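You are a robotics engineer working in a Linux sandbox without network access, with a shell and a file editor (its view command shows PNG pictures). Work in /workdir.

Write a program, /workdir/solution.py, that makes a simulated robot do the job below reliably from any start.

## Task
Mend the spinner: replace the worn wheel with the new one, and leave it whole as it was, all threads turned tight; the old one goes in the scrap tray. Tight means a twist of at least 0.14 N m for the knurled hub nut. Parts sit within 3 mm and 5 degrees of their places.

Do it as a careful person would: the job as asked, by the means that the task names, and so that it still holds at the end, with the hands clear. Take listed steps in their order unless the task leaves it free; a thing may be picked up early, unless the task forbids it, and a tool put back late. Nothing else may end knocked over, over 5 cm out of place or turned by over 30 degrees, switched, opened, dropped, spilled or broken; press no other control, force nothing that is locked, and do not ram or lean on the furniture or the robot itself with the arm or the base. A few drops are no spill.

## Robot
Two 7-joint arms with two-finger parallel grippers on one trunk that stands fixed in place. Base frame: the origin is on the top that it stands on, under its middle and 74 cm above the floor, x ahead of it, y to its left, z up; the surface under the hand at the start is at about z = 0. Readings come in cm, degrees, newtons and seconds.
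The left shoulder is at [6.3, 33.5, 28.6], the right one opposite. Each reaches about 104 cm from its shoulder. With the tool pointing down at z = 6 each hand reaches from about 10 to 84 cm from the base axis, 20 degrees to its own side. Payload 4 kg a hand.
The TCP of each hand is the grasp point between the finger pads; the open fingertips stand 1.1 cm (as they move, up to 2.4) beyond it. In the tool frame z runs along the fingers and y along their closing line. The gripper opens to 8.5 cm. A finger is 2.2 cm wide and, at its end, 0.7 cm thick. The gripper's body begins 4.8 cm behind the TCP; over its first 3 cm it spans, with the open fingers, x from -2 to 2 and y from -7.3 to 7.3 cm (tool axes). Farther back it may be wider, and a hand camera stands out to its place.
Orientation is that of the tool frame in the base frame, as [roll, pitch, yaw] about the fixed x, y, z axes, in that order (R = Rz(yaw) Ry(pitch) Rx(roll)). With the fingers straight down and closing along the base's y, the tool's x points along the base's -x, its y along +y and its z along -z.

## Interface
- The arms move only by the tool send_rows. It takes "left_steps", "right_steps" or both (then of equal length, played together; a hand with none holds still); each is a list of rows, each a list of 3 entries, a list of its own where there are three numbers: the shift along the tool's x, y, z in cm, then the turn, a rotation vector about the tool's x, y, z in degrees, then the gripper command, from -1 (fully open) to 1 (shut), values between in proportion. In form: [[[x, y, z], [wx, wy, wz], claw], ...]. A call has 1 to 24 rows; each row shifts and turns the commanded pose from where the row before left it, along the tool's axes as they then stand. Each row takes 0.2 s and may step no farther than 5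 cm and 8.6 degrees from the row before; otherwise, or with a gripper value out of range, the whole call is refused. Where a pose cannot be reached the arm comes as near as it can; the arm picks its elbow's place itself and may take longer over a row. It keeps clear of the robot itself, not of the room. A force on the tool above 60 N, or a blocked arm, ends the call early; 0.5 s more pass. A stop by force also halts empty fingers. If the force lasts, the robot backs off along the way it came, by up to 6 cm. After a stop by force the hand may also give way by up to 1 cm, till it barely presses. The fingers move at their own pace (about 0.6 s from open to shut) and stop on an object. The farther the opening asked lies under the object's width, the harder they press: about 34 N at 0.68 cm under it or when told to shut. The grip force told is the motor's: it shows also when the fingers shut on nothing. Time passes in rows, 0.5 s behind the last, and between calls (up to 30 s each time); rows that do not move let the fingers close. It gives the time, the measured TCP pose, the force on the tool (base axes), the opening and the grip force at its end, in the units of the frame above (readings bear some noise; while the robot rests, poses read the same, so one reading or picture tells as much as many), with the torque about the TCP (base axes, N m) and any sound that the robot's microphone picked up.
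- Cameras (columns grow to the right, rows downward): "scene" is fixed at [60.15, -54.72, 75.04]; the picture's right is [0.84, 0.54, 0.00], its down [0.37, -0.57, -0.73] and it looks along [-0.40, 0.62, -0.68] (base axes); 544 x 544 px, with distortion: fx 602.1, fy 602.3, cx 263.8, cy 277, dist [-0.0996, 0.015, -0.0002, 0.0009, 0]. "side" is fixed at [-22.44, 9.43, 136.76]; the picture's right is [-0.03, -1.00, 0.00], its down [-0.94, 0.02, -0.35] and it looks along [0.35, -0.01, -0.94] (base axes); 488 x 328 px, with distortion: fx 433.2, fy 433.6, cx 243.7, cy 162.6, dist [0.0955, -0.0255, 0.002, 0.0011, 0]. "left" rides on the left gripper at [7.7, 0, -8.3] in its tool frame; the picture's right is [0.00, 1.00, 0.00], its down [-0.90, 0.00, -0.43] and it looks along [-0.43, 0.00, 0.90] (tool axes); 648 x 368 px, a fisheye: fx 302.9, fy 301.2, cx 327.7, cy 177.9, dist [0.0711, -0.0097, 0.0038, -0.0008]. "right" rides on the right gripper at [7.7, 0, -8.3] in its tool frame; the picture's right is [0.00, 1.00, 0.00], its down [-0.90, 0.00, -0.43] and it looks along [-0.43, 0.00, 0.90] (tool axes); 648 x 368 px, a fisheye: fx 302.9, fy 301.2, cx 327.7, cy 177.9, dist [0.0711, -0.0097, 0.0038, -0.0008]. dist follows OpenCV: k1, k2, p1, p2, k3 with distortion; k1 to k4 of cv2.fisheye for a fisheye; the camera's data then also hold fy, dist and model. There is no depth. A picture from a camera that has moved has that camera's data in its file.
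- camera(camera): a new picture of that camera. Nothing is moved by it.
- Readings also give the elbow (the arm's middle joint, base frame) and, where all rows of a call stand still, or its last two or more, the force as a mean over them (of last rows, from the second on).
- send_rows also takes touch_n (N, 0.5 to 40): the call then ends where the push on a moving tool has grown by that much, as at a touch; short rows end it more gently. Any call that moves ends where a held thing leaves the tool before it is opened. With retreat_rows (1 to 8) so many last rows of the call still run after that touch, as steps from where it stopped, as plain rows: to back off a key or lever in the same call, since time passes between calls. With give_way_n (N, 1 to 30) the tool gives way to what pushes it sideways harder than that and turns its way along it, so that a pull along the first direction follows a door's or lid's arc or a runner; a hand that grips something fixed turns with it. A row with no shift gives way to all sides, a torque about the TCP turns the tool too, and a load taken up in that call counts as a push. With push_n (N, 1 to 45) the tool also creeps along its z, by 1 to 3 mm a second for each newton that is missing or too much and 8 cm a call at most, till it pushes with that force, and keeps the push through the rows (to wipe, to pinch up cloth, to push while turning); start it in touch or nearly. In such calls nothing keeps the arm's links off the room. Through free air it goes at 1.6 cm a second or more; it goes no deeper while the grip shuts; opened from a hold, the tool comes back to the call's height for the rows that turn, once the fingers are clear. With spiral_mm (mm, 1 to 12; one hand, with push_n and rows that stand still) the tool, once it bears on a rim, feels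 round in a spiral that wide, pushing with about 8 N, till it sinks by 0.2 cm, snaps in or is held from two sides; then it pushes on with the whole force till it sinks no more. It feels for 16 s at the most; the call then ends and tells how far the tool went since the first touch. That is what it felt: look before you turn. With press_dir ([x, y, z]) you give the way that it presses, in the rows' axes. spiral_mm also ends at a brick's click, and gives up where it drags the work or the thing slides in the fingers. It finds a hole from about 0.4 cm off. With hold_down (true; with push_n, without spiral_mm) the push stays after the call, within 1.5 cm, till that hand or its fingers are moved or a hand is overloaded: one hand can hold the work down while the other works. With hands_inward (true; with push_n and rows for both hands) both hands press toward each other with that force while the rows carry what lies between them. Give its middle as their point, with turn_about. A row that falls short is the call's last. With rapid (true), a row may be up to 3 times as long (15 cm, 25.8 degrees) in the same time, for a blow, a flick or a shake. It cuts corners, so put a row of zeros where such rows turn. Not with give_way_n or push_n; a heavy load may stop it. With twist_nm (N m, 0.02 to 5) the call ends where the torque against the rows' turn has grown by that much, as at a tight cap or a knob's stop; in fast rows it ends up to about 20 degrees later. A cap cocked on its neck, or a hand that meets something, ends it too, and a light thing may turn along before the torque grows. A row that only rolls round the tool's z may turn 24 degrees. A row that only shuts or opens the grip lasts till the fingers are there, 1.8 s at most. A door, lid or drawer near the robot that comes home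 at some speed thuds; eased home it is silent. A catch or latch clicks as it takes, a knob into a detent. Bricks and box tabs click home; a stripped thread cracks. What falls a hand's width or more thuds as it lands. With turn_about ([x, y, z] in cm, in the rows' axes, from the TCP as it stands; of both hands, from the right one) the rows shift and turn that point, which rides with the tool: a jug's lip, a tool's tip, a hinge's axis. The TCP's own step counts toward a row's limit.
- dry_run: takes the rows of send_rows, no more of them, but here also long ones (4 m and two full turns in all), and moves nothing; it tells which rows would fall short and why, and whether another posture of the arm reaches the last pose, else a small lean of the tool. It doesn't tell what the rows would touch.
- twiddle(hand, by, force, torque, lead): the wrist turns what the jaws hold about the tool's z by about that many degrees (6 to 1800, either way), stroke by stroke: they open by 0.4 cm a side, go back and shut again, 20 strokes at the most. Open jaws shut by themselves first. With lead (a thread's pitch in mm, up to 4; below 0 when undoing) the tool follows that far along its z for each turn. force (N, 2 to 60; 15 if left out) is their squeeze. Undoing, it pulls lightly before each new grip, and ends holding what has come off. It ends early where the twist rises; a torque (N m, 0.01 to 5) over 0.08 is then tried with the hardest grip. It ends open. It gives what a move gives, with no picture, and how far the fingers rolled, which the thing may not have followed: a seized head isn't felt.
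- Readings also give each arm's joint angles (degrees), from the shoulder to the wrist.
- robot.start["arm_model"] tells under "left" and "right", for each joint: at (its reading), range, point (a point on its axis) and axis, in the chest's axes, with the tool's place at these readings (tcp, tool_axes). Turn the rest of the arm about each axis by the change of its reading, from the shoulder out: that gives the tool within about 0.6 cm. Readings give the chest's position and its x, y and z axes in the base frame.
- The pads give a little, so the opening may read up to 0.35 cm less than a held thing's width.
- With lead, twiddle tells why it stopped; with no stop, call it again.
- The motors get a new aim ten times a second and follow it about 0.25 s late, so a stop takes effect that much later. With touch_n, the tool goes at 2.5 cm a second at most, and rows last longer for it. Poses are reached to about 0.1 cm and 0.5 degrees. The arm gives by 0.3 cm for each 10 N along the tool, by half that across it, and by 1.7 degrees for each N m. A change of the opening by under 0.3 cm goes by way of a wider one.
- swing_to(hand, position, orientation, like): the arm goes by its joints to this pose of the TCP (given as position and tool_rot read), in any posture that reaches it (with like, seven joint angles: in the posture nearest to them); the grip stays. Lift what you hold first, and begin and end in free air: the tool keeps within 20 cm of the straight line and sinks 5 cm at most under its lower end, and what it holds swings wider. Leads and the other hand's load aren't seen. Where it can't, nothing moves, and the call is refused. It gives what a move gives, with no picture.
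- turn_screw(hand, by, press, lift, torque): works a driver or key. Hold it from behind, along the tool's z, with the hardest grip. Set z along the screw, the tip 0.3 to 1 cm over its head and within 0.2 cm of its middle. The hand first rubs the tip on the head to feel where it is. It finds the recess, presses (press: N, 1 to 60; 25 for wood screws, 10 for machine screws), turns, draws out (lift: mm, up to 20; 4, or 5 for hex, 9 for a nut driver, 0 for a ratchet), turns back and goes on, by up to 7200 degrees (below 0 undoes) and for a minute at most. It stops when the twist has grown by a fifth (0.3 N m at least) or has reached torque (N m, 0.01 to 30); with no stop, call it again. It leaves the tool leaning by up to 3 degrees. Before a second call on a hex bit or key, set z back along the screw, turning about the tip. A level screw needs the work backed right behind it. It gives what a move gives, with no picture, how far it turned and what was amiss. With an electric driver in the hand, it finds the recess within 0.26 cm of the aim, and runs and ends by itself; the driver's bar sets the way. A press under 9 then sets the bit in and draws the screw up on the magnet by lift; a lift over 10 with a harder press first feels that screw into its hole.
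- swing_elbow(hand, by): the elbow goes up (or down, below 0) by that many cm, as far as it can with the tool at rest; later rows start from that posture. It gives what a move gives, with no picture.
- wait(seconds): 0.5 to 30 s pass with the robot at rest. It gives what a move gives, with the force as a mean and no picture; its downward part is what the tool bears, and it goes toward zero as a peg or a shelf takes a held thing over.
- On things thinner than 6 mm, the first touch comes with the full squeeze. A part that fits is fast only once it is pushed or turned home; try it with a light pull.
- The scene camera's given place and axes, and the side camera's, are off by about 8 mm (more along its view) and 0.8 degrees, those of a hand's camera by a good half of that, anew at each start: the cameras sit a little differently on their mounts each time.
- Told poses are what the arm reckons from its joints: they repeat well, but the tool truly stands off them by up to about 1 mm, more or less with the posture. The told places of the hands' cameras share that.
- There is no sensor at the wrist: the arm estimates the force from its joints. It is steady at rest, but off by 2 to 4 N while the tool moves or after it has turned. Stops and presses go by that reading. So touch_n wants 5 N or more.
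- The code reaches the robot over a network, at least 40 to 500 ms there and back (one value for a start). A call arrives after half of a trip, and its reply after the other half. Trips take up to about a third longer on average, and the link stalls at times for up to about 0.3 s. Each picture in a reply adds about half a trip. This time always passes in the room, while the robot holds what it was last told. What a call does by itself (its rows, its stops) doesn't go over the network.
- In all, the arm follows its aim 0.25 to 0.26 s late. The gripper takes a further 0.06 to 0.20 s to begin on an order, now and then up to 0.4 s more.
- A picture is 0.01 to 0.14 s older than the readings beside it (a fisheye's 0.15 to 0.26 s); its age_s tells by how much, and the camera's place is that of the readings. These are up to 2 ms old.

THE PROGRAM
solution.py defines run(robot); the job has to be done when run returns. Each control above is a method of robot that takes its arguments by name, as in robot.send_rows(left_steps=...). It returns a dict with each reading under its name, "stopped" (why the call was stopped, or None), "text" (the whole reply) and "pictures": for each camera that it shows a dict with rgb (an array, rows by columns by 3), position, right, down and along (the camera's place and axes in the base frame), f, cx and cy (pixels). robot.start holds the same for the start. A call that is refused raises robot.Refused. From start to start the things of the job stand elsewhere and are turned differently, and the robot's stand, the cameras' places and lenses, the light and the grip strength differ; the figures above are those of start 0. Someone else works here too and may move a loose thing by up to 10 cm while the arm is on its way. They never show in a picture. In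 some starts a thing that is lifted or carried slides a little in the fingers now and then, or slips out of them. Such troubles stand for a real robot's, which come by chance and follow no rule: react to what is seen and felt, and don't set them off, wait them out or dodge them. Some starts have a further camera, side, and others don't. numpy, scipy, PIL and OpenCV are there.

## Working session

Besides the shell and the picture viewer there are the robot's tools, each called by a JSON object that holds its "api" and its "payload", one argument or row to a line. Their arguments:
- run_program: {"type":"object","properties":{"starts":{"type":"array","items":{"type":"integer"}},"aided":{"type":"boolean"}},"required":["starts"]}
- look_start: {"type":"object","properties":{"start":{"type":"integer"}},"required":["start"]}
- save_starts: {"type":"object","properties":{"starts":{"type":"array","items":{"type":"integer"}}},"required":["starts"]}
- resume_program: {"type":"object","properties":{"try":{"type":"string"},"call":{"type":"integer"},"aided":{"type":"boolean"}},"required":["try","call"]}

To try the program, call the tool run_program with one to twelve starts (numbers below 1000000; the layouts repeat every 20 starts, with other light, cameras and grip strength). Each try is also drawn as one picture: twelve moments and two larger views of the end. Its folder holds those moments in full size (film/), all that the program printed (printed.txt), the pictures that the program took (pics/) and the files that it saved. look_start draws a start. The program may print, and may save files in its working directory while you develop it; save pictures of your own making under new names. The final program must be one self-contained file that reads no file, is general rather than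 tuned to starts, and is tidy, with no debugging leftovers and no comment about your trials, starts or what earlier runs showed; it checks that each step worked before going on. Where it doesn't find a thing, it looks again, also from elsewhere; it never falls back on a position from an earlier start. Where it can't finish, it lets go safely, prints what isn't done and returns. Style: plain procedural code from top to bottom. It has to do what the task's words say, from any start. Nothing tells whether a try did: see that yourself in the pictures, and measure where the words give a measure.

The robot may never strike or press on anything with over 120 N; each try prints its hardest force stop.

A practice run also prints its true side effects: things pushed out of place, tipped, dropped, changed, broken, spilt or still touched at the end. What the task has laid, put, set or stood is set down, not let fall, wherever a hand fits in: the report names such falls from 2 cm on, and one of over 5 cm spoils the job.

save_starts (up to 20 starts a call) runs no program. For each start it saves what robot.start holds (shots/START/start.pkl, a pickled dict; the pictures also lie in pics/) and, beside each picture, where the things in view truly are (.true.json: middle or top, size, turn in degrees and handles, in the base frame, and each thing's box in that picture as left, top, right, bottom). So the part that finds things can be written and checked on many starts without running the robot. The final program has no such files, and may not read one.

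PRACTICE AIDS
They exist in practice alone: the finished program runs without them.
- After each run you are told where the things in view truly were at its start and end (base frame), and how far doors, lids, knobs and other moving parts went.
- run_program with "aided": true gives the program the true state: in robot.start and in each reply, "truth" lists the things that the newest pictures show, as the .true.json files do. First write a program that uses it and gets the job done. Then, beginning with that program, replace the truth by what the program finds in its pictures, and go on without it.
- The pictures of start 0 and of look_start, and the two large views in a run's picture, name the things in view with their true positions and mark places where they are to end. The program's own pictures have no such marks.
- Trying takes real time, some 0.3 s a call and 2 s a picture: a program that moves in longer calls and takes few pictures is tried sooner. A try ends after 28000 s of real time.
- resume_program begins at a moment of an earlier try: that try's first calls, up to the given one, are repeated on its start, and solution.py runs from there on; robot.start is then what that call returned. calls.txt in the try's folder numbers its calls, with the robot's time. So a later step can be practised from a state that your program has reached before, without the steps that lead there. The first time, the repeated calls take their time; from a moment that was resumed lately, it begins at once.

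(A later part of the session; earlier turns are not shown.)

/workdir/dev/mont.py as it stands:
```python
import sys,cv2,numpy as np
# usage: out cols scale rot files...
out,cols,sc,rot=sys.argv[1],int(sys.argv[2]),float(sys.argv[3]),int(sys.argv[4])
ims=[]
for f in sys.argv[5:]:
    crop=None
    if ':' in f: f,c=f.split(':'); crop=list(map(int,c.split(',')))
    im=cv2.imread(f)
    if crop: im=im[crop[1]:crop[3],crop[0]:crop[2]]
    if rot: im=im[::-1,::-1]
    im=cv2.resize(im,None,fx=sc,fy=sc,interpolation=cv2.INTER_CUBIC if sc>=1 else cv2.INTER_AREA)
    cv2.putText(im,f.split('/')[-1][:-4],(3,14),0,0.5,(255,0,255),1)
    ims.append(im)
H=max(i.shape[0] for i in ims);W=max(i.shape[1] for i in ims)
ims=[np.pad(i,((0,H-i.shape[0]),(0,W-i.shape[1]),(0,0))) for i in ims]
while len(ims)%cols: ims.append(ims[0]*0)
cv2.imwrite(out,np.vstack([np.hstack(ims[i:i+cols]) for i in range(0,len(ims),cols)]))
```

```bash
cd /workdir; grep -v "new wheel\|hub cap\|stopped in" runs/005_start0/printed.txt | sed 's/STOP False//; s/ rot \[/ [/' | cut -c1-150; P=runs/005_start0/pics; ls $P | grep png | tr '\n' ' '
```

```text
 t 60.0 p [17.04, 6.95, 10.15] [-179.9, 0.3, -5.7] F [-0.6, -3.0, -0.3] T [0.51, -0.18, -0.04] w 3.57 0.1 q7 -75.8 
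  settle t 60.8 p [17.03, 6.96, 10.04] [179.7, -0.1, -6.1] F [-0.5, -3.0, -0.8] T [0.46, -0.22, 0.25] w 3.57 0.1 q7 -76.7 
  settle t 61.7 p [17.01, 7.09, 10.15] [-179.7, -0.1, -6.1] F [0.5, -2.4, -0.4] T [0.33, -0.21, 0.01] w 3.57 0.1 q7 -76.7 
  settle t 62.5 p [16.94, 6.92, 10.08] [-179.8, -0.1, -6.1] F [-0.1, -2.6, -0.4] T [0.53, -0.2, 0.09] w 3.57 0.2 q7 -76.7 
  settle t 63.3 p [17.02, 6.98, 10.09] [179.5, 0.0, -5.6] F [-0.8, -2.3, -0.5] T [0.34, -0.26, 0.08] w 3.57 0.0 q7 -76.3 
  settle t 64.0 p [16.97, 7.09, 10.09] [-179.7, -0.1, -6.1] F [-0.4, -1.9, -0.5] T [0.39, -0.33, -0.03] w 3.57 0.2 q7 -76.8 
turn t 67.6 p [17.07, 7.02, 10.18] [179.9, 0.1, -174.2] F [1.0, -0.5, 2.7] T [-0.45, 0.5, 0.19] w 2.56 34.5 q7 60.5 
pull t 68.4 p [17.07, 7.02, 10.18] [179.9, 0.1, -174.0] F [1.7, 1.6, -4.4] T [-0.54, 0.63, 0.16] w 2.56 33.7 q7 60.6 
back t 71.8 p [16.89, 7.12, 10.17] [-179.7, -0.2, -6.2] F [-0.7, -2.4, -0.5] T [0.48, -0.22, -0.14] w 3.57 0.2 q7 -35.4 
turn t 75.0 p [17.08, 7.02, 10.25] [179.7, 0.2, -174.2] F [2.9, -0.2, 1.7] T [-0.7, 0.73, -0.07] w 2.52 34.0 q7 59.4 
pull t 75.8 p [17.08, 7.02, 10.25] [179.8, 0.3, -174.1] F [3.2, 2.1, -4.9] T [-0.54, 0.73, -0.03] w 2.52 34.0 q7 59.5 
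back t 79.2 p [17.0, 7.11, 10.25] [-179.7, 0.1, -6.1] F [-1.0, -1.8, -0.5] T [0.24, -0.36, 0.27] w 3.63 0.1 q7 -35.1 
turn t 82.3 p [17.04, 7.01, 10.32] [179.7, 0.1, -173.8] F [-0.8, -2.7, 1.5] T [-0.35, 0.69, 0.06] w 2.6 33.4 q7 59.8 
pull t 83.1 p [17.04, 7.01, 10.32] [179.8, 0.0, -173.8] F [-0.6, -0.9, -5.7] T [-0.46, 0.68, 0.04] w 2.6 33.6 q7 59.9 
back t 86.6 p [16.98, 7.12, 10.32] [-179.8, 0.1, -6.3] F [0.5, -2.3, -0.6] T [0.44, -0.15, 0.14] w 3.59 0.0 q7 -35.3 
turn t 89.7 p [17.05, 6.99, 10.37] [179.8, 0.0, -173.8] F [-1.3, 0.9, 0.4] T [-0.4, 0.65, -0.03] w 2.52 34.0 q7 59.9 
pull t 90.5 p [17.05, 7.0, 10.37] [179.8, -0.1, -173.8] F [-0.9, 2.1, -4.1] T [-0.43, 0.68, -0.02] w 2.52 34.0 q7 60.0 
back t 93.9 p [16.98, 7.12, 10.36] [-179.5, 0.0, -6.1] F [-1.0, -2.5, -0.6] T [0.37, -0.32, -0.03] w 3.63 0.0 q7 -35.0 
turn t 97.2 p [17.05, 7.02, 10.45] [179.8, 0.1, -173.8] F [-1.1, -0.2, 0.9] T [-0.43, 0.63, 0.0] w 2.56 34.0 q7 59.9 
pull t 98.0 p [17.05, 7.02, 10.45] [179.8, 0.0, -173.8] F [-0.9, 1.2, -4.0] T [-0.52, 0.66, 0.1] w 2.56 33.2 q7 60.0 
back t 101.3 p [16.93, 7.11, 10.49] [-179.6, 0.0, -6.3] F [0.7, -3.6, -0.5] T [0.6, -0.03, -0.07] w 3.57 0.1 q7 -35.3 
turn t 104.6 p [17.08, 7.01, 10.5] [179.7, 0.2, -174.0] F [-1.0, -1.6, 1.1] T [-0.37, 0.59, -0.19] w 2.56 34.2 q7 59.6 
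pull t 105.4 p [17.08, 7.01, 10.5] [179.7, 0.1, -174.1] F [0.2, 0.4, -3.8] T [-0.31, 0.53, -0.28] w 2.56 33.8 q7 59.7 
back t 108.9 p [16.95, 7.04, 10.43] [-179.7, 0.2, -6.4] F [-0.6, -2.4, -0.9] T [0.45, -0.38, 0.0] w 3.57 0.1 q7 -35.4 
turn t 112.0 p [17.06, 7.02, 10.59] [179.8, 0.1, -174.0] F [-0.6, -1.4, 3.0] T [-0.58, 0.83, -0.03] w 2.52 34.0 q7 60.0 
pull t 112.8 p [17.06, 7.02, 10.59] [179.7, 0.1, -173.8] F [-0.3, 0.3, -4.2] T [-0.42, 0.78, 0.03] w 2.52 33.9 q7 60.2 
back t 116.3 p [16.98, 7.1, 10.62] [-179.7, -0.1, -6.3] F [-0.8, -2.8, -1.2] T [0.45, -0.19, 0.03] w 3.63 0.0 q7 -35.7 
turn t 119.6 p [17.06, 7.01, 10.69] [179.8, 0.3, -173.9] F [2.4, -2.1, 2.1] T [-0.28, 0.71, -0.02] w 2.6 34.0 q7 59.9 
pull t 120.4 p [17.06, 7.01, 10.69] [179.8, 0.2, -173.9] F [2.7, -1.0, -2.4] T [-0.31, 0.78, 0.02] w 2.6 34.5 q7 60.0 
back t 124.6 p [17.04, 6.98, 10.72] [-179.9, -0.1, -6.1] F [-0.2, -1.6, -1.4] T [0.11, -0.18, -0.05] w 3.59 0.0 q7 -35.8 
turn t 127.9 p [16.97, 6.99, 10.77] [179.6, 0.2, -174.3] F [0.5, 3.0, 3.0] T [-0.65, 0.8, -0.04] w 2.52 33.6 q7 59.5 
pull t 128.7 p [16.97, 6.99, 10.77] [179.6, 0.2, -174.4] F [1.0, 5.0, -2.0] T [-0.63, 0.74, 0.01] w 2.52 33.5 q7 59.5 
back t 132.3 p [16.98, 7.04, 10.76] [-179.9, -0.1, -6.2] F [-0.6, -1.9, -0.7] T [0.24, -0.13, 0.15] w 3.63 0.1 q7 -36.0 
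turn t 135.5 p [17.0, 6.99, 10.81] [179.5, -0.1, -174.1] F [-0.1, 2.8, 4.3] T [-0.58, 0.67, -0.06] w 2.56 34.1 q7 60.3 
pull t 136.3 p [17.0, 6.99, 10.81] [179.6, -0.1, -174.2] F [1.2, 5.1, -3.4] T [-0.44, 0.76, 0.06] w 2.56 34.5 q7 60.3 
back t 139.6 p [16.92, 7.05, 10.81] [-179.6, 0.0, -6.2] F [-1.3, -3.3, 0.2] T [0.55, -0.1, 0.1] w 3.57 0.1 q7 -35.8 
turn t 142.7 p [17.08, 7.01, 10.9] [179.7, 0.0, -174.1] F [1.0, 3.0, 1.5] T [-0.36, 0.79, 0.0] w 2.56 34.0 q7 60.4 
pull t 143.5 p [17.08, 7.01, 10.9] [179.7, 0.0, -174.3] F [3.7, 6.1, -4.1] T [-0.28, 0.75, 0.03] w 2.56 33.7 q7 60.2 
back t 146.8 p [16.98, 7.0, 10.96] [-179.6, -0.2, -6.5] F [-0.5, -2.2, -1.3] T [0.31, -0.29, 0.07] w 3.57 0.1 q7 -36.2 
turn t 149.9 p [17.06, 7.0, 10.89] [179.7, 0.0, -174.1] F [-0.6, 4.2, 1.3] T [-0.38, 0.74, 0.08] w 2.52 33.6 q7 60.3 
pull t 151.4 p [16.92, 7.02, 11.1] [179.9, 0.1, -174.3] F [2.1, 3.9, 0.4] T [-0.37, 0.69, 0.11] w 2.52 34.2 q7 60.1 
[33.71, -16.0, 55.31]
lift t 152.8 p [16.96, 7.08, 13.19] [179.9, 0.1, -174.4] F [1.2, 4.1, 0.5] T [-0.51, 0.62, -0.1] w 2.52 34.2 q7 62.0 
     brass axle bush [17.0, 7.0, 6.7] -90.0 0 [5.8, 7.6]
     knurled hub nut [17.0, 7.1, 11.2] 53.0 0 [10.7, 11.7]
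     worn wheel [17.0, 7.0, 5.8] -90.0 0 [4.8, 6.8]
 t 155.9 p [24.07, -5.05, 13.11] [-179.9, -0.2, 90.2] F [-0.7, -0.3, -0.5] T [0.06, -0.04, -0.01] w 2.52 33.7 q7 -2.6 
 t 157.3 p [23.98, -4.92, 3.75] [179.0, 0.1, 90.0] F [-1.3, -2.8, 16.9] T [0.11, -0.3, -0.05] w 2.52 33.7 q7 -18.7 
down t 158.4 p [24.01, -4.94, 3.7] [179.7, 0.1, 90.0] F [0.1, 0.1, -0.9] T [0.14, 0.05, 0.11] w 2.52 33.9 q7 -17.5 STOP True
grip t 159.6 p [23.99, -4.93, 3.78] [179.6, 0.0, 90.1] F [-0.5, 1.0, 0.2] T [-0.05, -0.14, 0.22] w 3.84 0.2 q7 -17.5 
     brass axle bush [17.0, 7.0, 6.7] -90.0 0 [5.8, 7.6]
     knurled hub nut [24.0, -5.0, 0.5] -47.0 0 [0.0, 1.0]
     worn wheel [17.0, 7.0, 5.8] -90.0 0 [4.8, 6.8]
 t 160.9 p [24.0, -5.06, 6.96] [-179.4, 0.2, 90.1] F [-0.6, 0.5, -0.7] T [-0.05, -0.18, 0.09] w 5.84 0.0 q7 -10.3 
 t 162.2 p [23.99, -5.03, 13.99] [179.9, -0.4, 89.6] F [-0.5, 0.0, -0.3] T [0.02, -0.05, 0.03] w 8.53 0.0 q7 -0.9 
 t 164.3 p [17.02, 7.04, 14.02] [179.9, 0.3, 90.1] F [0.0, 0.9, 0.0] T [0.0, 0.04, -0.11] w 8.53 0.0 q7 -16.3 
 t 165.5 p [17.03, 6.96, 9.39] [-180.0, 0.3, 90.0] F [0.4, 0.0, 0.2] T [0.05, -0.05, 0.05] w 3.4 0.1 q7 -19.9 
  settle t 166.3 p [16.94, 7.0, 9.48] [179.9, -0.3, 90.0] F [-0.2, 0.1, 0.4] T [0.08, -0.05, 0.07] w 3.4 0.1 q7 -20.4 
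  settle t 167.0 p [17.07, 7.03, 9.49] [-179.7, -0.1, 90.1] F [1.0, 0.3, -0.2] T [0.03, 0.09, 0.08] w 3.4 0.0 q7 -19.6 
  settle t 167.8 p [16.99, 6.93, 9.38] [179.7, 0.1, 90.0] F [0.4, 0.4, 0.5] T [0.02, 0.16, -0.02] w 3.4 0.0 q7 -20.4 
  settle t 168.6 p [16.96, 7.06, 9.51] [179.8, 0.1, 90.0] F [1.0, -0.1, 0.1] T [0.09, 0.03, 0.03] w 3.4 0.0 q7 -20.2 
  settle t 169.3 p [17.03, 6.94, 9.4] [-179.9, -0.3, 90.0] F [-0.1, 0.3, -0.1] T [0.06, -0.09, 0.04] w 3.4 0.1 q7 -20.0 
     brass axle bush [17.0, 7.0, 6.7] -90.0 0 [5.8, 7.6]
     knurled hub nut [24.0, -5.0, 0.5] -47.0 0 [0.0, 1.0]
     worn wheel [17.0, 7.0, 5.8] -90.0 0 [4.8, 6.8]
grip t 170.7 p [17.05, 6.98, 9.44] [-179.6, -0.2, 90.0] F [0.1, 0.6, 0.3] T [-0.24, -0.08, 0.03] w 2.08 33.8 q7 -19.6 
pull t 171.4 p [17.01, 6.96, 9.64] [-179.6, -0.2, 90.0] F [0.6, 0.1, 0.1] T [-0.14, 0.11, 0.14] w 2.08 34.0 q7 -19.4 
lift t 174.3 p [17.06, 6.98, 13.66] [-179.6, -0.2, 90.0] F [-0.3, -0.2, 0.3] T [0.16, 0.09, 0.09] w 2.08 34.1 q7 -16.4 
     brass axle bush [17.0, 7.0, 10.9] -90.0 0 [10.0, 11.8]
     knurled hub nut [24.0, -5.0, 0.5] -47.0 0 [0.0, 1.0]
     worn wheel [17.0, 7.0, 5.8] -90.0 0 [4.8, 6.8]
 t 175.8 p [18.91, -4.98, 13.65] [179.9, 0.0, 90.1] F [-0.4, 0.6, -0.9] T [0.0, -0.06, 0.08] w 2.08 33.4 q7 -8.8 
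 t 177.0 p [18.98, -5.02, 4.18] [179.8, 0.1, 90.1] F [-1.2, -0.3, 0.1] T [0.17, -0.23, 0.03] w 2.08 33.7 q7 -25.7 
down t 179.4 p [19.05, -5.02, 3.65] [179.8, 0.0, 90.1] F [0.0, 0.5, 1.0] T [-0.07, 0.07, -0.02] w 2.08 33.8 q7 -26.7 STOP True
grip t 180.6 p [19.05, -5.02, 3.65] [179.8, 0.0, 90.1] F [0.1, 0.7, 0.3] T [-0.07, 0.03, 0.0] w 3.4 0.0 q7 -26.7 
     brass axle bush [19.1, -5.0, 0.9] -90.0 0 [0.0, 1.8]
     knurled hub nut [24.0, -5.0, 0.5] -47.0 0 [0.0, 1.0]
     worn wheel [17.0, 7.0, 5.8] -90.0 0 [4.8, 6.8]
 t 182.0 p [18.99, -4.96, 6.99] [-179.9, 0.2, 89.5] F [0.0, 0.3, -0.5] T [-0.06, -0.03, -0.08] w 5.4 0.0 q7 -19.8 
 t 183.1 p [19.03, -5.03, 13.95] [-180.0, 0.1, 90.2] F [0.0, 1.1, -2.2] T [-0.2, -0.13, 0.03] w 8.53 0.1 q7 -6.8 
 t 185.0 p [17.01, 6.91, 14.09] [180.0, -0.2, 90.0] F [0.3, 0.9, 0.3] T [-0.24, -0.07, -0.2] w 8.53 0.0 q7 -16.2 
 t 185.8 p [17.0, 6.99, 11.05] [-180.0, 0.0, 90.0] F [0.3, 0.6, 0.5] T [-0.13, 0.04, 0.01] w 8.53 0.0 q7 -18.5 
 t 186.9 p [17.01, 7.01, 7.21] [-179.9, 0.1, 90.0] F [1.2, 0.8, 0.4] T [-0.12, 0.07, 0.03] w 6.99 0.0 q7 -21.6 
grip t 189.3 p [16.96, 7.01, 7.19] [179.9, 0.1, 90.0] F [1.8, -1.1, -0.2] T [-0.06, 0.0, 0.12] w 5.61 33.8 q7 -21.9 
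pull t 190.1 p [16.97, 7.01, 7.3] [179.9, 0.2, 90.0] F [2.4, -1.2, -2.3] T [-0.17, 0.04, 0.05] w 5.61 33.6 q7 -21.7 
lift t 192.6 p [17.05, 7.06, 12.38] [180.0, 0.0, 90.0] F [0.7, 1.9, -1.1] T [-0.24, 0.04, 0.03] w 5.61 34.3 q7 -16.9 
     brass axle bush [19.1, -5.0, 0.9] -90.0 0 [0.0, 1.8]
     knurled hub nut [24.0, -5.0, 0.5] -47.0 0 [0.0, 1.0]
     worn wheel [17.0, 7.1, 11.0] -90.0 1 [10.0, 12.1]
 t 194.5 p [31.93, 22.04, 12.38] [179.9, 0.0, 90.1] F [0.6, 0.2, -0.5] T [-0.17, -0.13, -0.07] w 5.61 33.7 q7 3.7 
 t 195.6 p [31.9, 22.05, 2.97] [180.0, 0.0, 90.1] F [1.7, -0.4, -0.2] T [-0.1, 0.09, -0.15] w 5.61 34.2 q7 0.6 
down t 198.2 p [31.95, 22.04, 2.4] [180.0, 0.0, 90.0] F [-0.9, 0.1, 1.1] T [0.04, -0.02, 0.29] w 5.61 33.0 q7 0.5 STOP True
grip t 199.2 p [31.94, 22.04, 2.39] [180.0, 0.0, 90.0] F [-0.6, 0.6, 0.8] T [-0.03, 0.09, 0.34] w 6.99 0.1 q7 0.5 
     brass axle bush [19.1, -5.0, 0.9] -90.0 0 [0.0, 1.8]
     knurled hub nut [24.0, -5.0, 0.5] -47.0 0 [0.0, 1.0]
     worn wheel [31.9, 22.1, 1.0] -90.0 0 [0.0, 2.0]
 t 200.3 p [32.0, 21.88, 6.94] [180.0, 0.0, 90.0] F [-0.8, 1.7, -1.0] T [-0.21, -0.17, 0.17] w 8.48 0.1 q7 2.0 
 t 201.4 p [32.02, 22.09, 14.07] [180.0, -0.1, 90.0] F [-1.3, -0.2, 0.3] T [-0.04, -0.22, 0.17] w 8.48 0.0 q7 4.7 
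 t 202.9 p [17.06, 6.93, 14.04] [179.9, -0.1, 89.9] F [-0.7, 0.7, 0.2] T [-0.01, -0.13, 0.15] w 8.48 0.0 q7 -15.3 
 t 204.0 p [16.94, 7.02, 8.96] [-179.8, 0.3, 90.0] F [-1.5, 0.9, 0.2] T [-0.09, -0.26, 0.01] w 8.48 0.0 q7 -19.1 
 t 204.9 p [17.01, 11.08, 9.04] [-179.8, 0.3, 89.9] F [-0.2, 1.5, -0.1] T [-0.22, 0.04, 0.23] w 8.48 0.1 q7 -18.9 
 t 206.3 p [17.0, 10.93, 7.66] [-180.0, 23.8, 90.4] F [-1.0, 1.2, -0.3] T [-0.1, 0.05, 0.25] w 8.48 0.2 q7 -12.5 
     {'right hand out of reach, approached as far as the arm can': 'row 4 (row 4: the arm would meet the other arm; short by 0.3 cm and 4.0 degrees)'}
 t 207.6 p [16.87, 10.98, 14.04] [179.7, -0.1, 89.8] F [-1.4, 1.0, -0.7] T [-0.06, -0.13, -0.07] w 8.48 0.0 q7 -15.5 
055_right.png 112_right.png 118_right.png 120_right.png 130_right.png 134_right.png 140_right.png 142_right.png 146_right.png 152_right.png 157_right.png 160_right.png 163_right.png 165_right.png 168_right.png 
```

```bash
cd /workdir; P=runs/005_start0/pics; C=208,70,448,330; python3 dev/mont.py pics/a.png 4 2 1 $P/112_right.png:$C $P/120_right.png:$C $P/130_right.png:$C $P/134_right.png:$C $P/140_right.png:$C $P/142_right.png:$C $P/146_right.png:$C $P/152_right.png:$C $P/160_right.png:$C $P/163_right.png:$C $P/165_right.png:$C $P/168_right.png:$C
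```

```text
(no output)
```

View /workdir/pics/a.png

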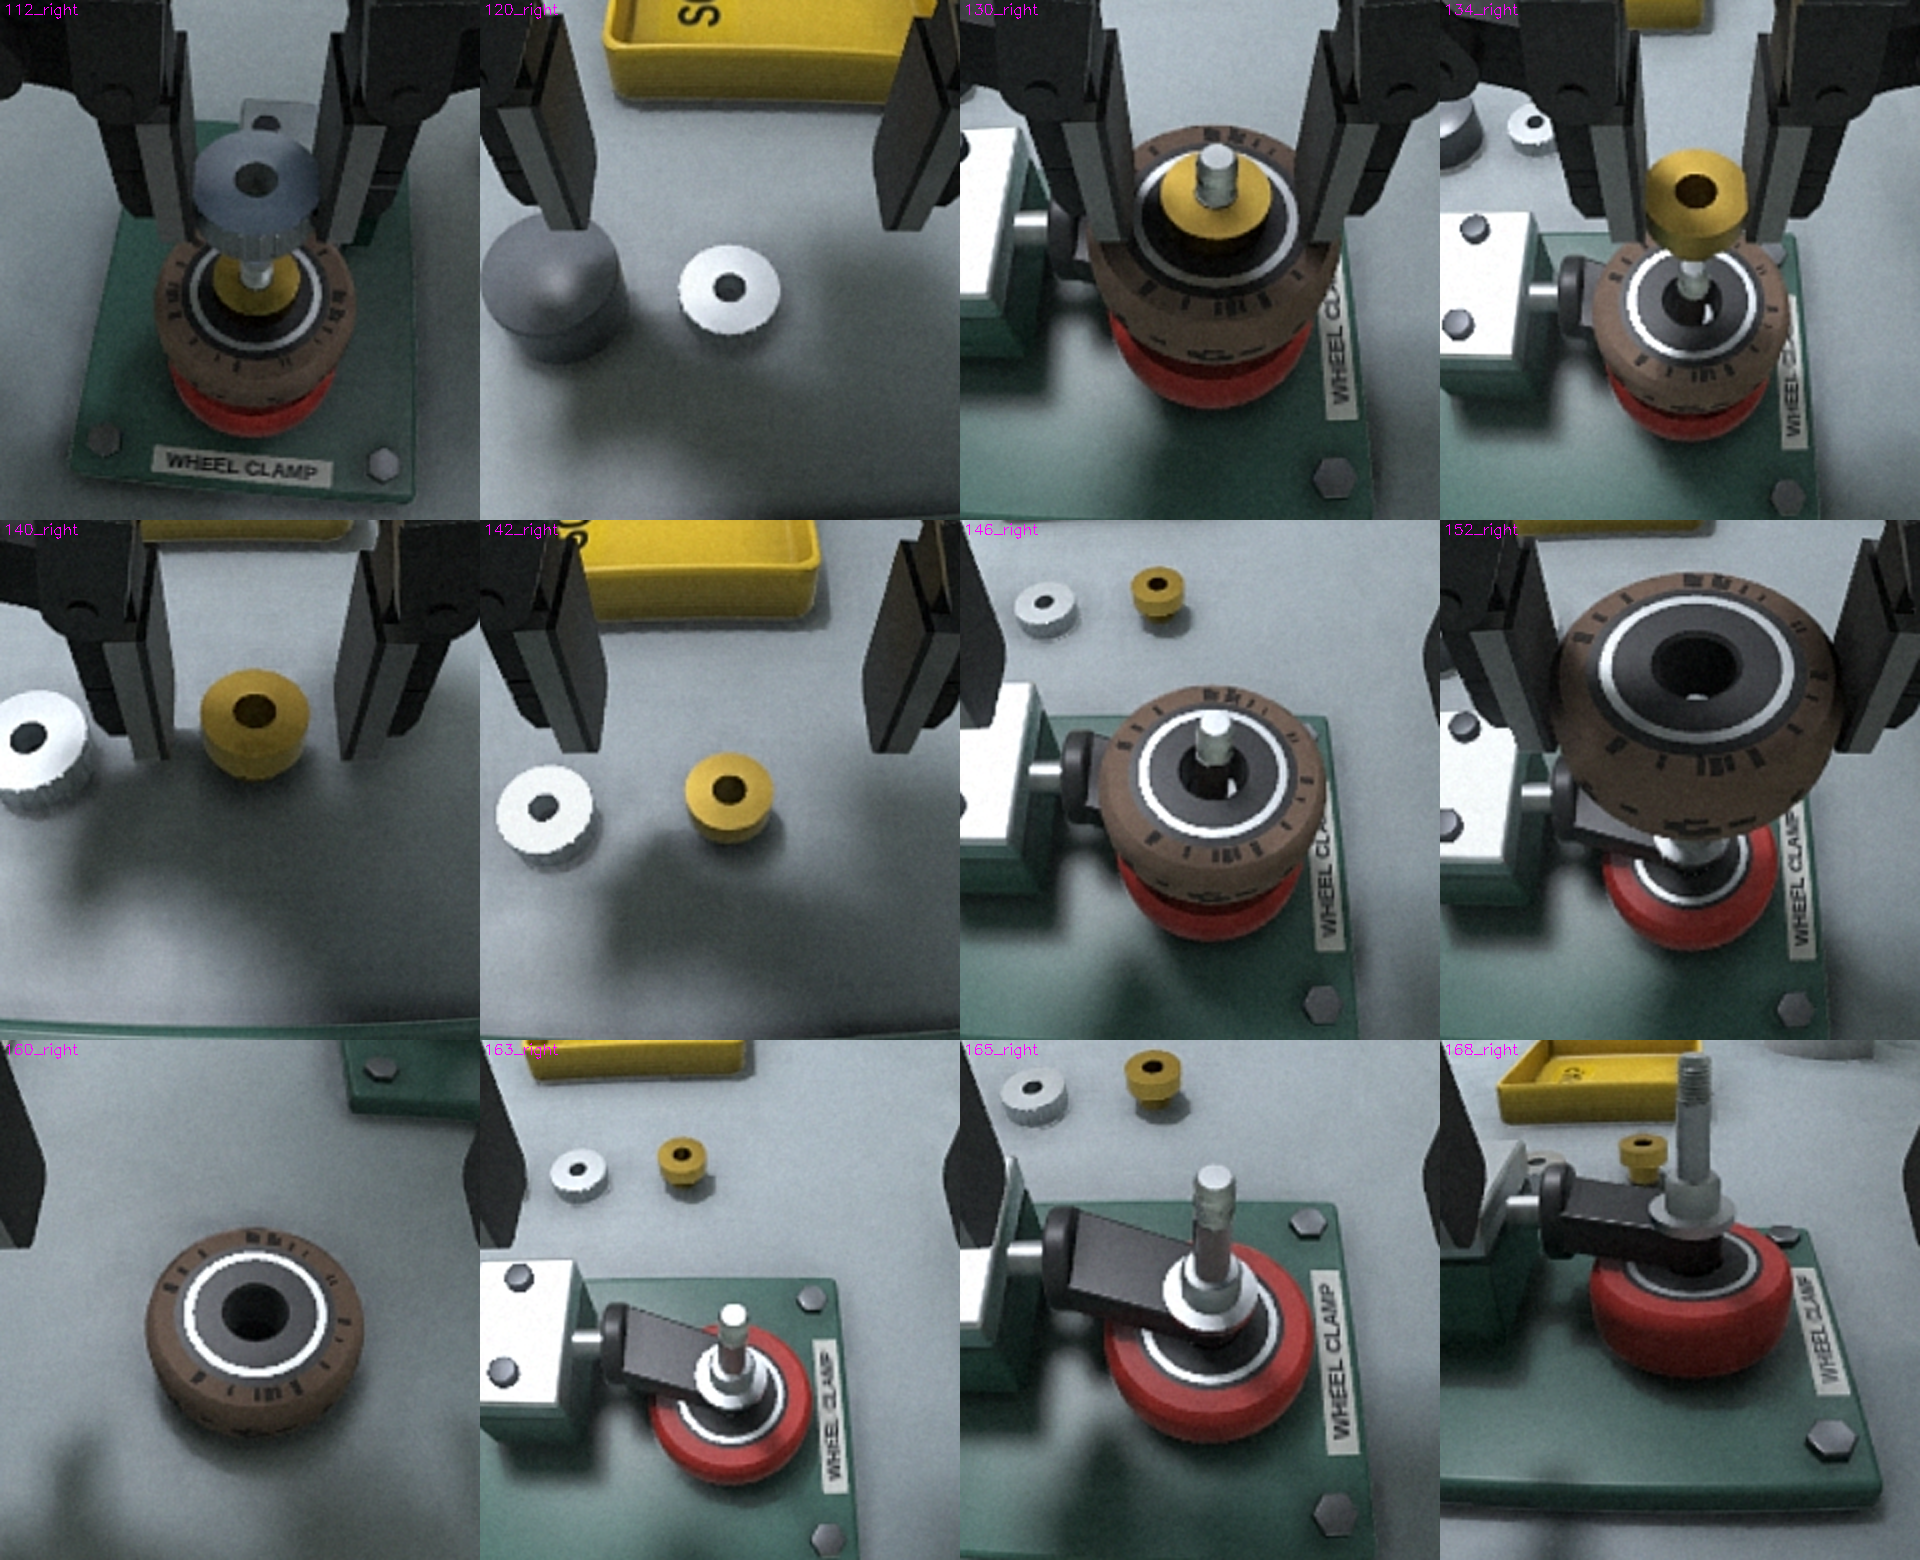

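```bash
cd /workdir; tail -3 runs/005_start0/calls.txt; cat > dev/lib1.py <<'E'
import numpy as np, cv2, pickle, os, time
from scipy.spatial.transform import Rotation as Rot
S={'aim':None,'n':0}
Z=[0,0,0];h='right'
def note(r):
    S['r']=r; return r
def pose():
    r=S['r']; return np.array(r[h+'_position'],float), Rot.from_euler('xyz',r[h+'_tool_rot'],degrees=True)
def down(yaw,tilt=0):
    return Rot.from_euler('z',yaw,degrees=True)*Rot.from_matrix(np.diag([-1.,1,-1]))*Rot.from_euler('y',tilt,degrees=True)
def rows_to(p0,R0,p,R,g,step=4.5,turn=8):
    p=np.array(p,float)
    rv=(R0.inv()*R).as_rotvec(degrees=True)
    n=int(max(1,np.ceil(np.linalg.norm(p-p0)/step),np.ceil(np.linalg.norm(rv)/turn)))
    rows=[];Rc=R0
    for i in range(n):
        rows.append([Rc.inv().apply((p-p0)/n).tolist(),(rv/n).tolist(),float(g)])
        Rc=Rc*Rot.from_rotvec(rv/n,degrees=True)
    return rows
def show(tag=''):
    r=S['r']
    extra={k:v for k,v in r.items() if not k.startswith(('left_','right_','chest','right joints','left joints','stopped in')) and k not in('text','pictures','t','stopped','truth','arm_model')}
    st=r['stopped'] or ''
    if 'as much as was asked' in st and 'force' in st: st='TOUCH'
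    print(tag,r['t'],r[h+'_position'],r[h+'_tool_rot'],'F',r[h+'_force'],'Tz',r[h+'_ft_torque'][2],'w',r[h+'_gripper_width'],st,extra or '')
def sync():
    S['aim']=pose();S['n']=1
def send(robot,rows,tag='',**kw):
    for i in range(0,len(rows),24):
        p,R=S['aim'];p0=p.copy()
        for d,w,g in rows[i:i+24]:
            p=p+R.apply(d);R=R*Rot.from_rotvec(w,degrees=True)
        r=note(robot.send_rows(**{h+'_steps':rows[i:i+24]},**kw))
        pm,Rm=pose()
        if tag: show(tag)
        if r['stopped'] and 'touch_n' in kw:
            S['aim']=(np.array([p[0],p[1],pm[2]]),R)
        elif r['stopped'] or 'push_n' in kw or 'give_way_n' in kw or 'out of reach' in r['text']: sync()
        else:
            S['n']+=1;k=max(1/S['n'],0.15)
            S['aim']=(p+k*(pm-p),R*Rot.from_rotvec(k*(R.inv()*Rm).as_rotvec()))
        if r['stopped']: break
    return r
def move(robot,p,R,g,step=4.5,tag='',still=0,**kw):
    return send(robot,rows_to(*S['aim'],p,R,g,step)+[[Z,Z,g]]*still,tag,**kw)
def G(w): return float(np.clip(1-2*w/8.5,-1,1))
def grip(robot,g,n=1,tag='',**kw): return send(robot,[[Z,Z,g]]*n,tag,**kw)
def dz(robot,d,g,step=0.5,tag='',**kw):
    n=int(np.ceil(abs(d)/step)); return send(robot,[[[0,0,-d/n],Z,g]]*n,tag,**kw)
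def tr(robot,name):
    r=robot.camera(camera=h)
    for t in r['truth']:
        if name in t['name']: print('    ',t['name'],t['centre'],t['yaw'],t['tilt'],t['foot_top_z'])
def begin(robot):
    note(robot.wait(seconds=0.5));sync()
def fetch(robot,xy,z,w,R,hi=13.5):
    move(robot,[xy[0],xy[1],hi],R,G(w))
    move(robot,[xy[0],xy[1],z+1.5],R,G(w))
    move(robot,[xy[0],xy[1],z],R,G(w),step=0.5)
    grip(robot,1,tag='grip')
    move(robot,[xy[0],xy[1],hi],R,1)
E
cat dev/lib1.py > solution.py; cat >> solution.py <<'E'
def run(robot):
    begin(robot); R=down(-90); c=np.array([17.,7,0])
    fetch(robot,[15.9,26],2.4,7.5,R)
    move(robot,c+[0,0,13],R,1)
    for off in ([.2,0],[0,.12],[0,0]):
        print('wheel',off)
        move(robot,c+[*off,11.5],R,1)
        move(robot,c+[*off,6.9],R,1,step=.4,tag='in',touch_n=6)
        tr(robot,'new')
        grip(robot,1,2,'spiral',push_n=8,spiral_mm=4)
        tr(robot,'new')
        if off!=[0,0]: dz(robot,4,1)
    grip(robot,G(7.5)); move(robot,c+[0,0,13],R,G(7.5))
    fetch(robot,[19.07,-5.02],3.65,3.4,R)
    move(robot,c+[0,0,13.5],R,1)
    for off in ([.25,0],[0,.15],[-.08,0],[0,0]):
        print('bush',off)
        move(robot,c+[*off,12.8],R,1)
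        move(robot,c+[*off,9.1],R,1,step=.25,tag='in',touch_n=6)
        tr(robot,'bush')
        grip(robot,1,2,'spiral',push_n=8,spiral_mm=4)
        tr(robot,'bush')
        if off!=[0,0]: dz(robot,13-pose()[0][2],1)
    grip(robot,G(3.4)); move(robot,c+[0,0,13],R,G(3.4))
    fetch(robot,[24,-5],2.5,3.6,R)
    move(robot,c+[0,0,13.5],R,1)
    for off in ([.25,0],[0,.15],[-.08,0],[0,0]):
        print('nut',off)
        move(robot,c+[*off,11.6],R,1)
        move(robot,c+[*off,10.4],R,1,step=.1,tag='in',touch_n=6)
        tr(robot,'nut')
        grip(robot,1,2,'spiral',push_n=8,spiral_mm=4)
        tr(robot,'nut')
        dz(robot,12-pose()[0][2],1)
E
```

```text
138 206.3 s send_rows
139 206.4 s camera
140 207.6 s send_rows
```

{"api": "resume_program", "payload": {
  "try": "005_start0",
  "call": 140,
  "aided": true
}}

```text
start 0: the program ran to its end; ended at 429 s after 88 calls; force stops 0; side effects: none; picture: runs/006_start0/film.png
truly, at the start (base frame, cm): new wheel middle [15.9, 26.0, 1.0], turned 94.0 degrees; hub cap middle [17.0, 7.0, 8.0], turned -90.0 degrees; worn wheel middle [17.0, 7.0, 5.8], turned -90.0 degrees; scrap tray top [22.0, -20.0, 0.4], turned -90.0 degrees; leaflet middle [51.2, -1.1, 13.3], turned -91.0 degrees; scrap tray middle [22.0, -20.0, 1.3], turned -90.0 degrees
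truly, at the end (base frame, cm): new wheel middle [15.9, 26.0, 1.0], turned 94.0 degrees; brass axle bush middle [17.0, 7.0, 6.6], turned -90.0 degrees; knurled hub nut middle [25.1, -4.9, 0.5], turned -44.0 degrees; hub cap middle [29.1, -4.9, 1.1], turned -93.0 degrees; worn wheel middle [31.9, 22.1, 1.0], turned -90.0 degrees; scrap tray top [22.0, -20.0, 0.4], turned -90.0 degrees; scrap tray middle [22.0, -20.0, 1.3], turned -90.0 degrees; leaflet middle [51.2, -1.1, 13.3], turned -91.0 degrees
z 0.03 w 2.08 TOUCH 
     brass axle bush [16.9, 7.2, 9.6] -90.0 0 [8.7, 10.5]
spiral 317.6 [16.99, 6.8, 9.17] [179.9, -0.5, 90.0] F [-0.2, -0.3, 0.2] Tz 0.05 w 2.08 stopped in row 2 (right hand): it sank and bears again, or is held from two sides; the commanded pose is now the measured one {'the right tool went since the first touch': [0.05, -0.25, -3.02]}
     brass axle bush [17.0, 7.0, 6.6] -90.0 0 [5.7, 7.5]
bush [0, 0]
in 322.3 [17.0, 6.99, 12.14] [-180.0, 0.2, 90.0] F [-0.9, -0.5, 0.4] Tz -0.1 w 2.08 TOUCH 
     brass axle bush [17.0, 7.1, 9.6] -90.0 1 [8.7, 10.5]
spiral 330.4 [17.03, 6.84, 9.19] [179.9, 0.3, 89.9] F [-0.1, -0.5, 1.2] Tz -0.25 w 2.08 stopped in row 2 (right hand): it sank and bears again, or is held from two sides; the commanded pose is now the measured one {'the right tool went since the first touch': [0.02, -0.09, -1.9]}
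     brass axle bush [17.0, 7.0, 6.6] -90.0 1 [5.7, 7.5]
grip 342.1 [23.91, -4.95, 2.94] [-180.0, 0.1, 90.3] F [-4.3, -1.8, 13.0] Tz -0.11 w 1.47  
nut [0.25, 0]
in 347.6 [17.27, 7.04, 11.13] [180.0, 0.1, 90.2] F [0.2, -0.9, 0.9] Tz -0.06 w 0.0 TOUCH 
     knurled hub nut [25.1, -4.9, 0.5] -44.0 0 [0.0, 1.0]
spiral 364.7 [16.77, 7.16, 11.13] [-179.9, 0.3, 90.1] F [0.6, -4.8, 6.7] Tz 0.08 w 0.0  {'the right tool went since the first touch': [-0.49, 0.1, 0.0]}
     knurled hub nut [25.1, -4.9, 0.5] -44.0 0 [0.0, 1.0]
nut [0, 0.15]
in 368.6 [16.96, 7.25, 11.12] [179.9, -0.2, 90.1] F [-0.1, -0.5, 0.9] Tz -0.2 w 0.0 TOUCH 
     knurled hub nut [25.1, -4.9, 0.5] -44.0 0 [0.0, 1.0]
spiral 385.9 [17.34, 7.05, 11.13] [179.7, -0.5, 89.9] F [1.8, 3.0, 8.0] Tz -0.09 w 0.0  {'the right tool went since the first touch': [0.39, -0.2, 0.0]}
     knurled hub nut [25.1, -4.9, 0.5] -44.0 0 [0.0, 1.0]
nut [-0.08, 0]
in 389.6 [16.87, 6.83, 11.12] [179.9, 0.3, 89.8] F [-1.1, 0.3, 0.4] Tz 0.03 w 0.0 TOUCH 
     knurled hub nut [25.1, -4.9, 0.5] -44.0 0 [0.0, 1.0]
spiral 407.0 [16.81, 7.17, 11.12] [179.9, 0.5, 89.9] F [-2.8, -4.6, 7.2] Tz -0.21 w 0.0  {'the right tool went since the first touch': [-0.08, 0.31, 0.0]}
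     knurled hub nut [25.1, -4.9, 0.5] -44.0 0 [0.0, 1.0]
nut [0, 0]
in 410.7 [17.01, 7.05, 11.11] [-179.9, 0.2, 89.9] F [-0.3, 0.3, 1.2] Tz -0.01 w 0.0 TOUCH 
     knurled hub nut [25.1, -4.9, 0.5] -44.0 0 [0.0, 1.0]
spiral 427.8 [17.43, 7.05, 11.12] [-179.8, -0.5, 90.3] F [-2.1, 2.7, 8.0] Tz 0.06 w 0.0  {'the right tool went since the first touch': [0.41, 0.0, 0.0]}
     knurled hub nut [25.1, -4.9, 0.5] -44.0 0 [0.0, 1.0]
```

```bash
cd /workdir; cut -c1-330 runs/006_start0/printed.txt
```

```text
grip 214.5 [16.44, 19.01, 12.59] [180.0, 0.0, 89.7] F [-0.9, 0.8, 0.3] Tz 0.22 w 0.0  
wheel [0.2, 0]
in 218.6 [17.16, 7.07, 11.11] [179.9, 0.1, 90.3] F [-0.5, -0.2, 0.9] Tz 0.13 w 0.0 TOUCH 
     new wheel [15.9, 26.0, 1.0] 94.0 0 [0.0, 2.0]
spiral 235.7 [17.41, 7.26, 11.13] [-179.8, -0.3, 89.9] F [-2.6, -0.5, 8.2] Tz 0.06 w 0.0  {'the right tool went since the first touch': [0.26, 0.19, 0.0]}
     new wheel [15.9, 26.0, 1.0] 94.0 0 [0.0, 2.0]
wheel [0, 0.12]
in 239.9 [17.01, 7.07, 11.13] [179.9, 0.1, 89.9] F [-0.9, -0.1, -0.3] Tz -0.26 w 0.0 TOUCH 
     new wheel [15.9, 26.0, 1.0] 94.0 0 [0.0, 2.0]
spiral 257.0 [17.42, 7.05, 11.13] [180.0, -0.2, 90.1] F [-1.2, 1.9, 8.1] Tz -0.1 w 0.0  {'the right tool went since the first touch': [0.41, -0.04, 0.0]}
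     new wheel [15.9, 26.0, 1.0] 94.0 0 [0.0, 2.0]
wheel [0, 0]
in 261.2 [17.04, 6.88, 11.14] [-179.8, 0.4, 90.0] F [-0.1, -1.4, 0.0] Tz -0.14 w 0.0 TOUCH 
     new wheel [15.9, 26.0, 1.0] 94.0 0 [0.0, 2.0]
spiral 278.5 [17.39, 6.56, 11.11] [-179.9, -0.1, 90.0] F [0.8, 1.3, 7.6] Tz -0.13 w 0.0  {'the right tool went since the first touch': [0.36, -0.29, 0.0]}
     new wheel [15.9, 26.0, 1.0] 94.0 0 [0.0, 2.0]
grip 285.7 [19.08, -5.18, 3.49] [-180.0, 0.4, 90.0] F [-0.2, -0.8, 1.3] Tz -0.13 w 2.08  
bush [0.25, 0]
in 291.9 [17.26, 6.95, 12.2] [180.0, 0.1, 90.0] F [-0.4, 0.4, 0.4] Tz -0.18 w 2.08 TOUCH 
     brass axle bush [17.2, 7.1, 9.6] -90.0 0 [8.7, 10.5]
spiral 296.9 [16.94, 6.83, 11.1] [179.4, -0.3, 90.1] F [0.6, 1.1, 0.8] Tz -0.28 w 2.08 stopped in row 2 (right hand): it sank and bears again, or is held from two sides; the commanded pose is now the measured one {'the right tool went since the first touch': [-0.32, -0.16, -1.11]}
     brass axle bush [16.9, 7.0, 8.5] -90.0 1 [7.6, 9.4]
bush [0, 0.15]
in 300.7 [16.97, 7.2, 12.22] [179.9, 0.0, 90.1] F [0.3, -0.1, 1.5] Tz 0.28 w 2.08 TOUCH 
     brass axle bush [17.0, 7.4, 9.6] -90.0 0 [8.7, 10.5]
spiral 307.9 [16.98, 6.77, 11.11] [179.5, -0.2, 90.0] F [0.7, -0.1, 1.3] Tz 0.17 w 2.08 stopped in row 2 (right hand): it sank and bears again, or is held from two sides; the commanded pose is now the measured one {'the right tool went since the first touch': [-0.03, -0.43, -1.11]}
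     brass axle bush [17.0, 7.0, 8.5] -90.0 1 [7.6, 9.4]
bush [-0.08, 0]
in 311.6 [16.92, 7.05, 12.21] [179.9, 0.0, 90.0] F [-0.5, -0.5, 0.8] Tz 0.03 w 2.08 TOUCH 
     brass axle bush [16.9, 7.2, 9.6] -90.0 0 [8.7, 10.5]
spiral 317.6 [16.99, 6.8, 9.17] [179.9, -0.5, 90.0] F [-0.2, -0.3, 0.2] Tz 0.05 w 2.08 stopped in row 2 (right hand): it sank and bears again, or is held from two sides; the commanded pose is now the measured one {'the right tool went since the first touch': [0.05, -0.25, -3.02]}
     brass axle bush [17.0, 7.0, 6.6] -90.0 0 [5.7, 7.5]
bush [0, 0]
in 322.3 [17.0, 6.99, 12.14] [-180.0, 0.2, 90.0] F [-0.9, -0.5, 0.4] Tz -0.1 w 2.08 TOUCH 
     brass axle bush [17.0, 7.1, 9.6] -90.0 1 [8.7, 10.5]
spiral 330.4 [17.03, 6.84, 9.19] [179.9, 0.3, 89.9] F [-0.1, -0.5, 1.2] Tz -0.25 w 2.08 stopped in row 2 (right hand): it sank and bears again, or is held from two sides; the commanded pose is now the measured one {'the right tool went since the first touch': [0.02, -0.09, -1.9]}
     brass axle bush [17.0, 7.0, 6.6] -90.0 1 [5.7, 7.5]
grip 342.1 [23.91, -4.95, 2.94] [-180.0, 0.1, 90.3] F [-4.3, -1.8, 13.0] Tz -0.11 w 1.47  
nut [0.25, 0]
in 347.6 [17.27, 7.04, 11.13] [180.0, 0.1, 90.2] F [0.2, -0.9, 0.9] Tz -0.06 w 0.0 TOUCH 
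     knurled hub nut [25.1, -4.9, 0.5] -44.0 0 [0.0, 1.0]
spiral 364.7 [16.77, 7.16, 11.13] [-179.9, 0.3, 90.1] F [0.6, -4.8, 6.7] Tz 0.08 w 0.0  {'the right tool went since the first touch': [-0.49, 0.1, 0.0]}
     knurled hub nut [25.1, -4.9, 0.5] -44.0 0 [0.0, 1.0]
nut [0, 0.15]
in 368.6 [16.96, 7.25, 11.12] [179.9, -0.2, 90.1] F [-0.1, -0.5, 0.9] Tz -0.2 w 0.0 TOUCH 
     knurled hub nut [25.1, -4.9, 0.5] -44.0 0 [0.0, 1.0]
spiral 385.9 [17.34, 7.05, 11.13] [179.7, -0.5, 89.9] F [1.8, 3.0, 8.0] Tz -0.09 w 0.0  {'the right tool went since the first touch': [0.39, -0.2, 0.0]}
     knurled hub nut [25.1, -4.9, 0.5] -44.0 0 [0.0, 1.0]
nut [-0.08, 0]
in 389.6 [16.87, 6.83, 11.12] [179.9, 0.3, 89.8] F [-1.1, 0.3, 0.4] Tz 0.03 w 0.0 TOUCH 
     knurled hub nut [25.1, -4.9, 0.5] -44.0 0 [0.0, 1.0]
spiral 407.0 [16.81, 7.17, 11.12] [179.9, 0.5, 89.9] F [-2.8, -4.6, 7.2] Tz -0.21 w 0.0  {'the right tool went since the first touch': [-0.08, 0.31, 0.0]}
     knurled hub nut [25.1, -4.9, 0.5] -44.0 0 [0.0, 1.0]
nut [0, 0]
in 410.7 [17.01, 7.05, 11.11] [-179.9, 0.2, 89.9] F [-0.3, 0.3, 1.2] Tz -0.01 w 0.0 TOUCH 
     knurled hub nut [25.1, -4.9, 0.5] -44.0 0 [0.0, 1.0]
spiral 427.8 [17.43, 7.05, 11.12] [-179.8, -0.5, 90.3] F [-2.1, 2.7, 8.0] Tz 0.06 w 0.0  {'the right tool went since the first touch': [0.41, 0.0, 0.0]}
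     knurled hub nut [25.1, -4.9, 0.5] -44.0 0 [0.0, 1.0]
```

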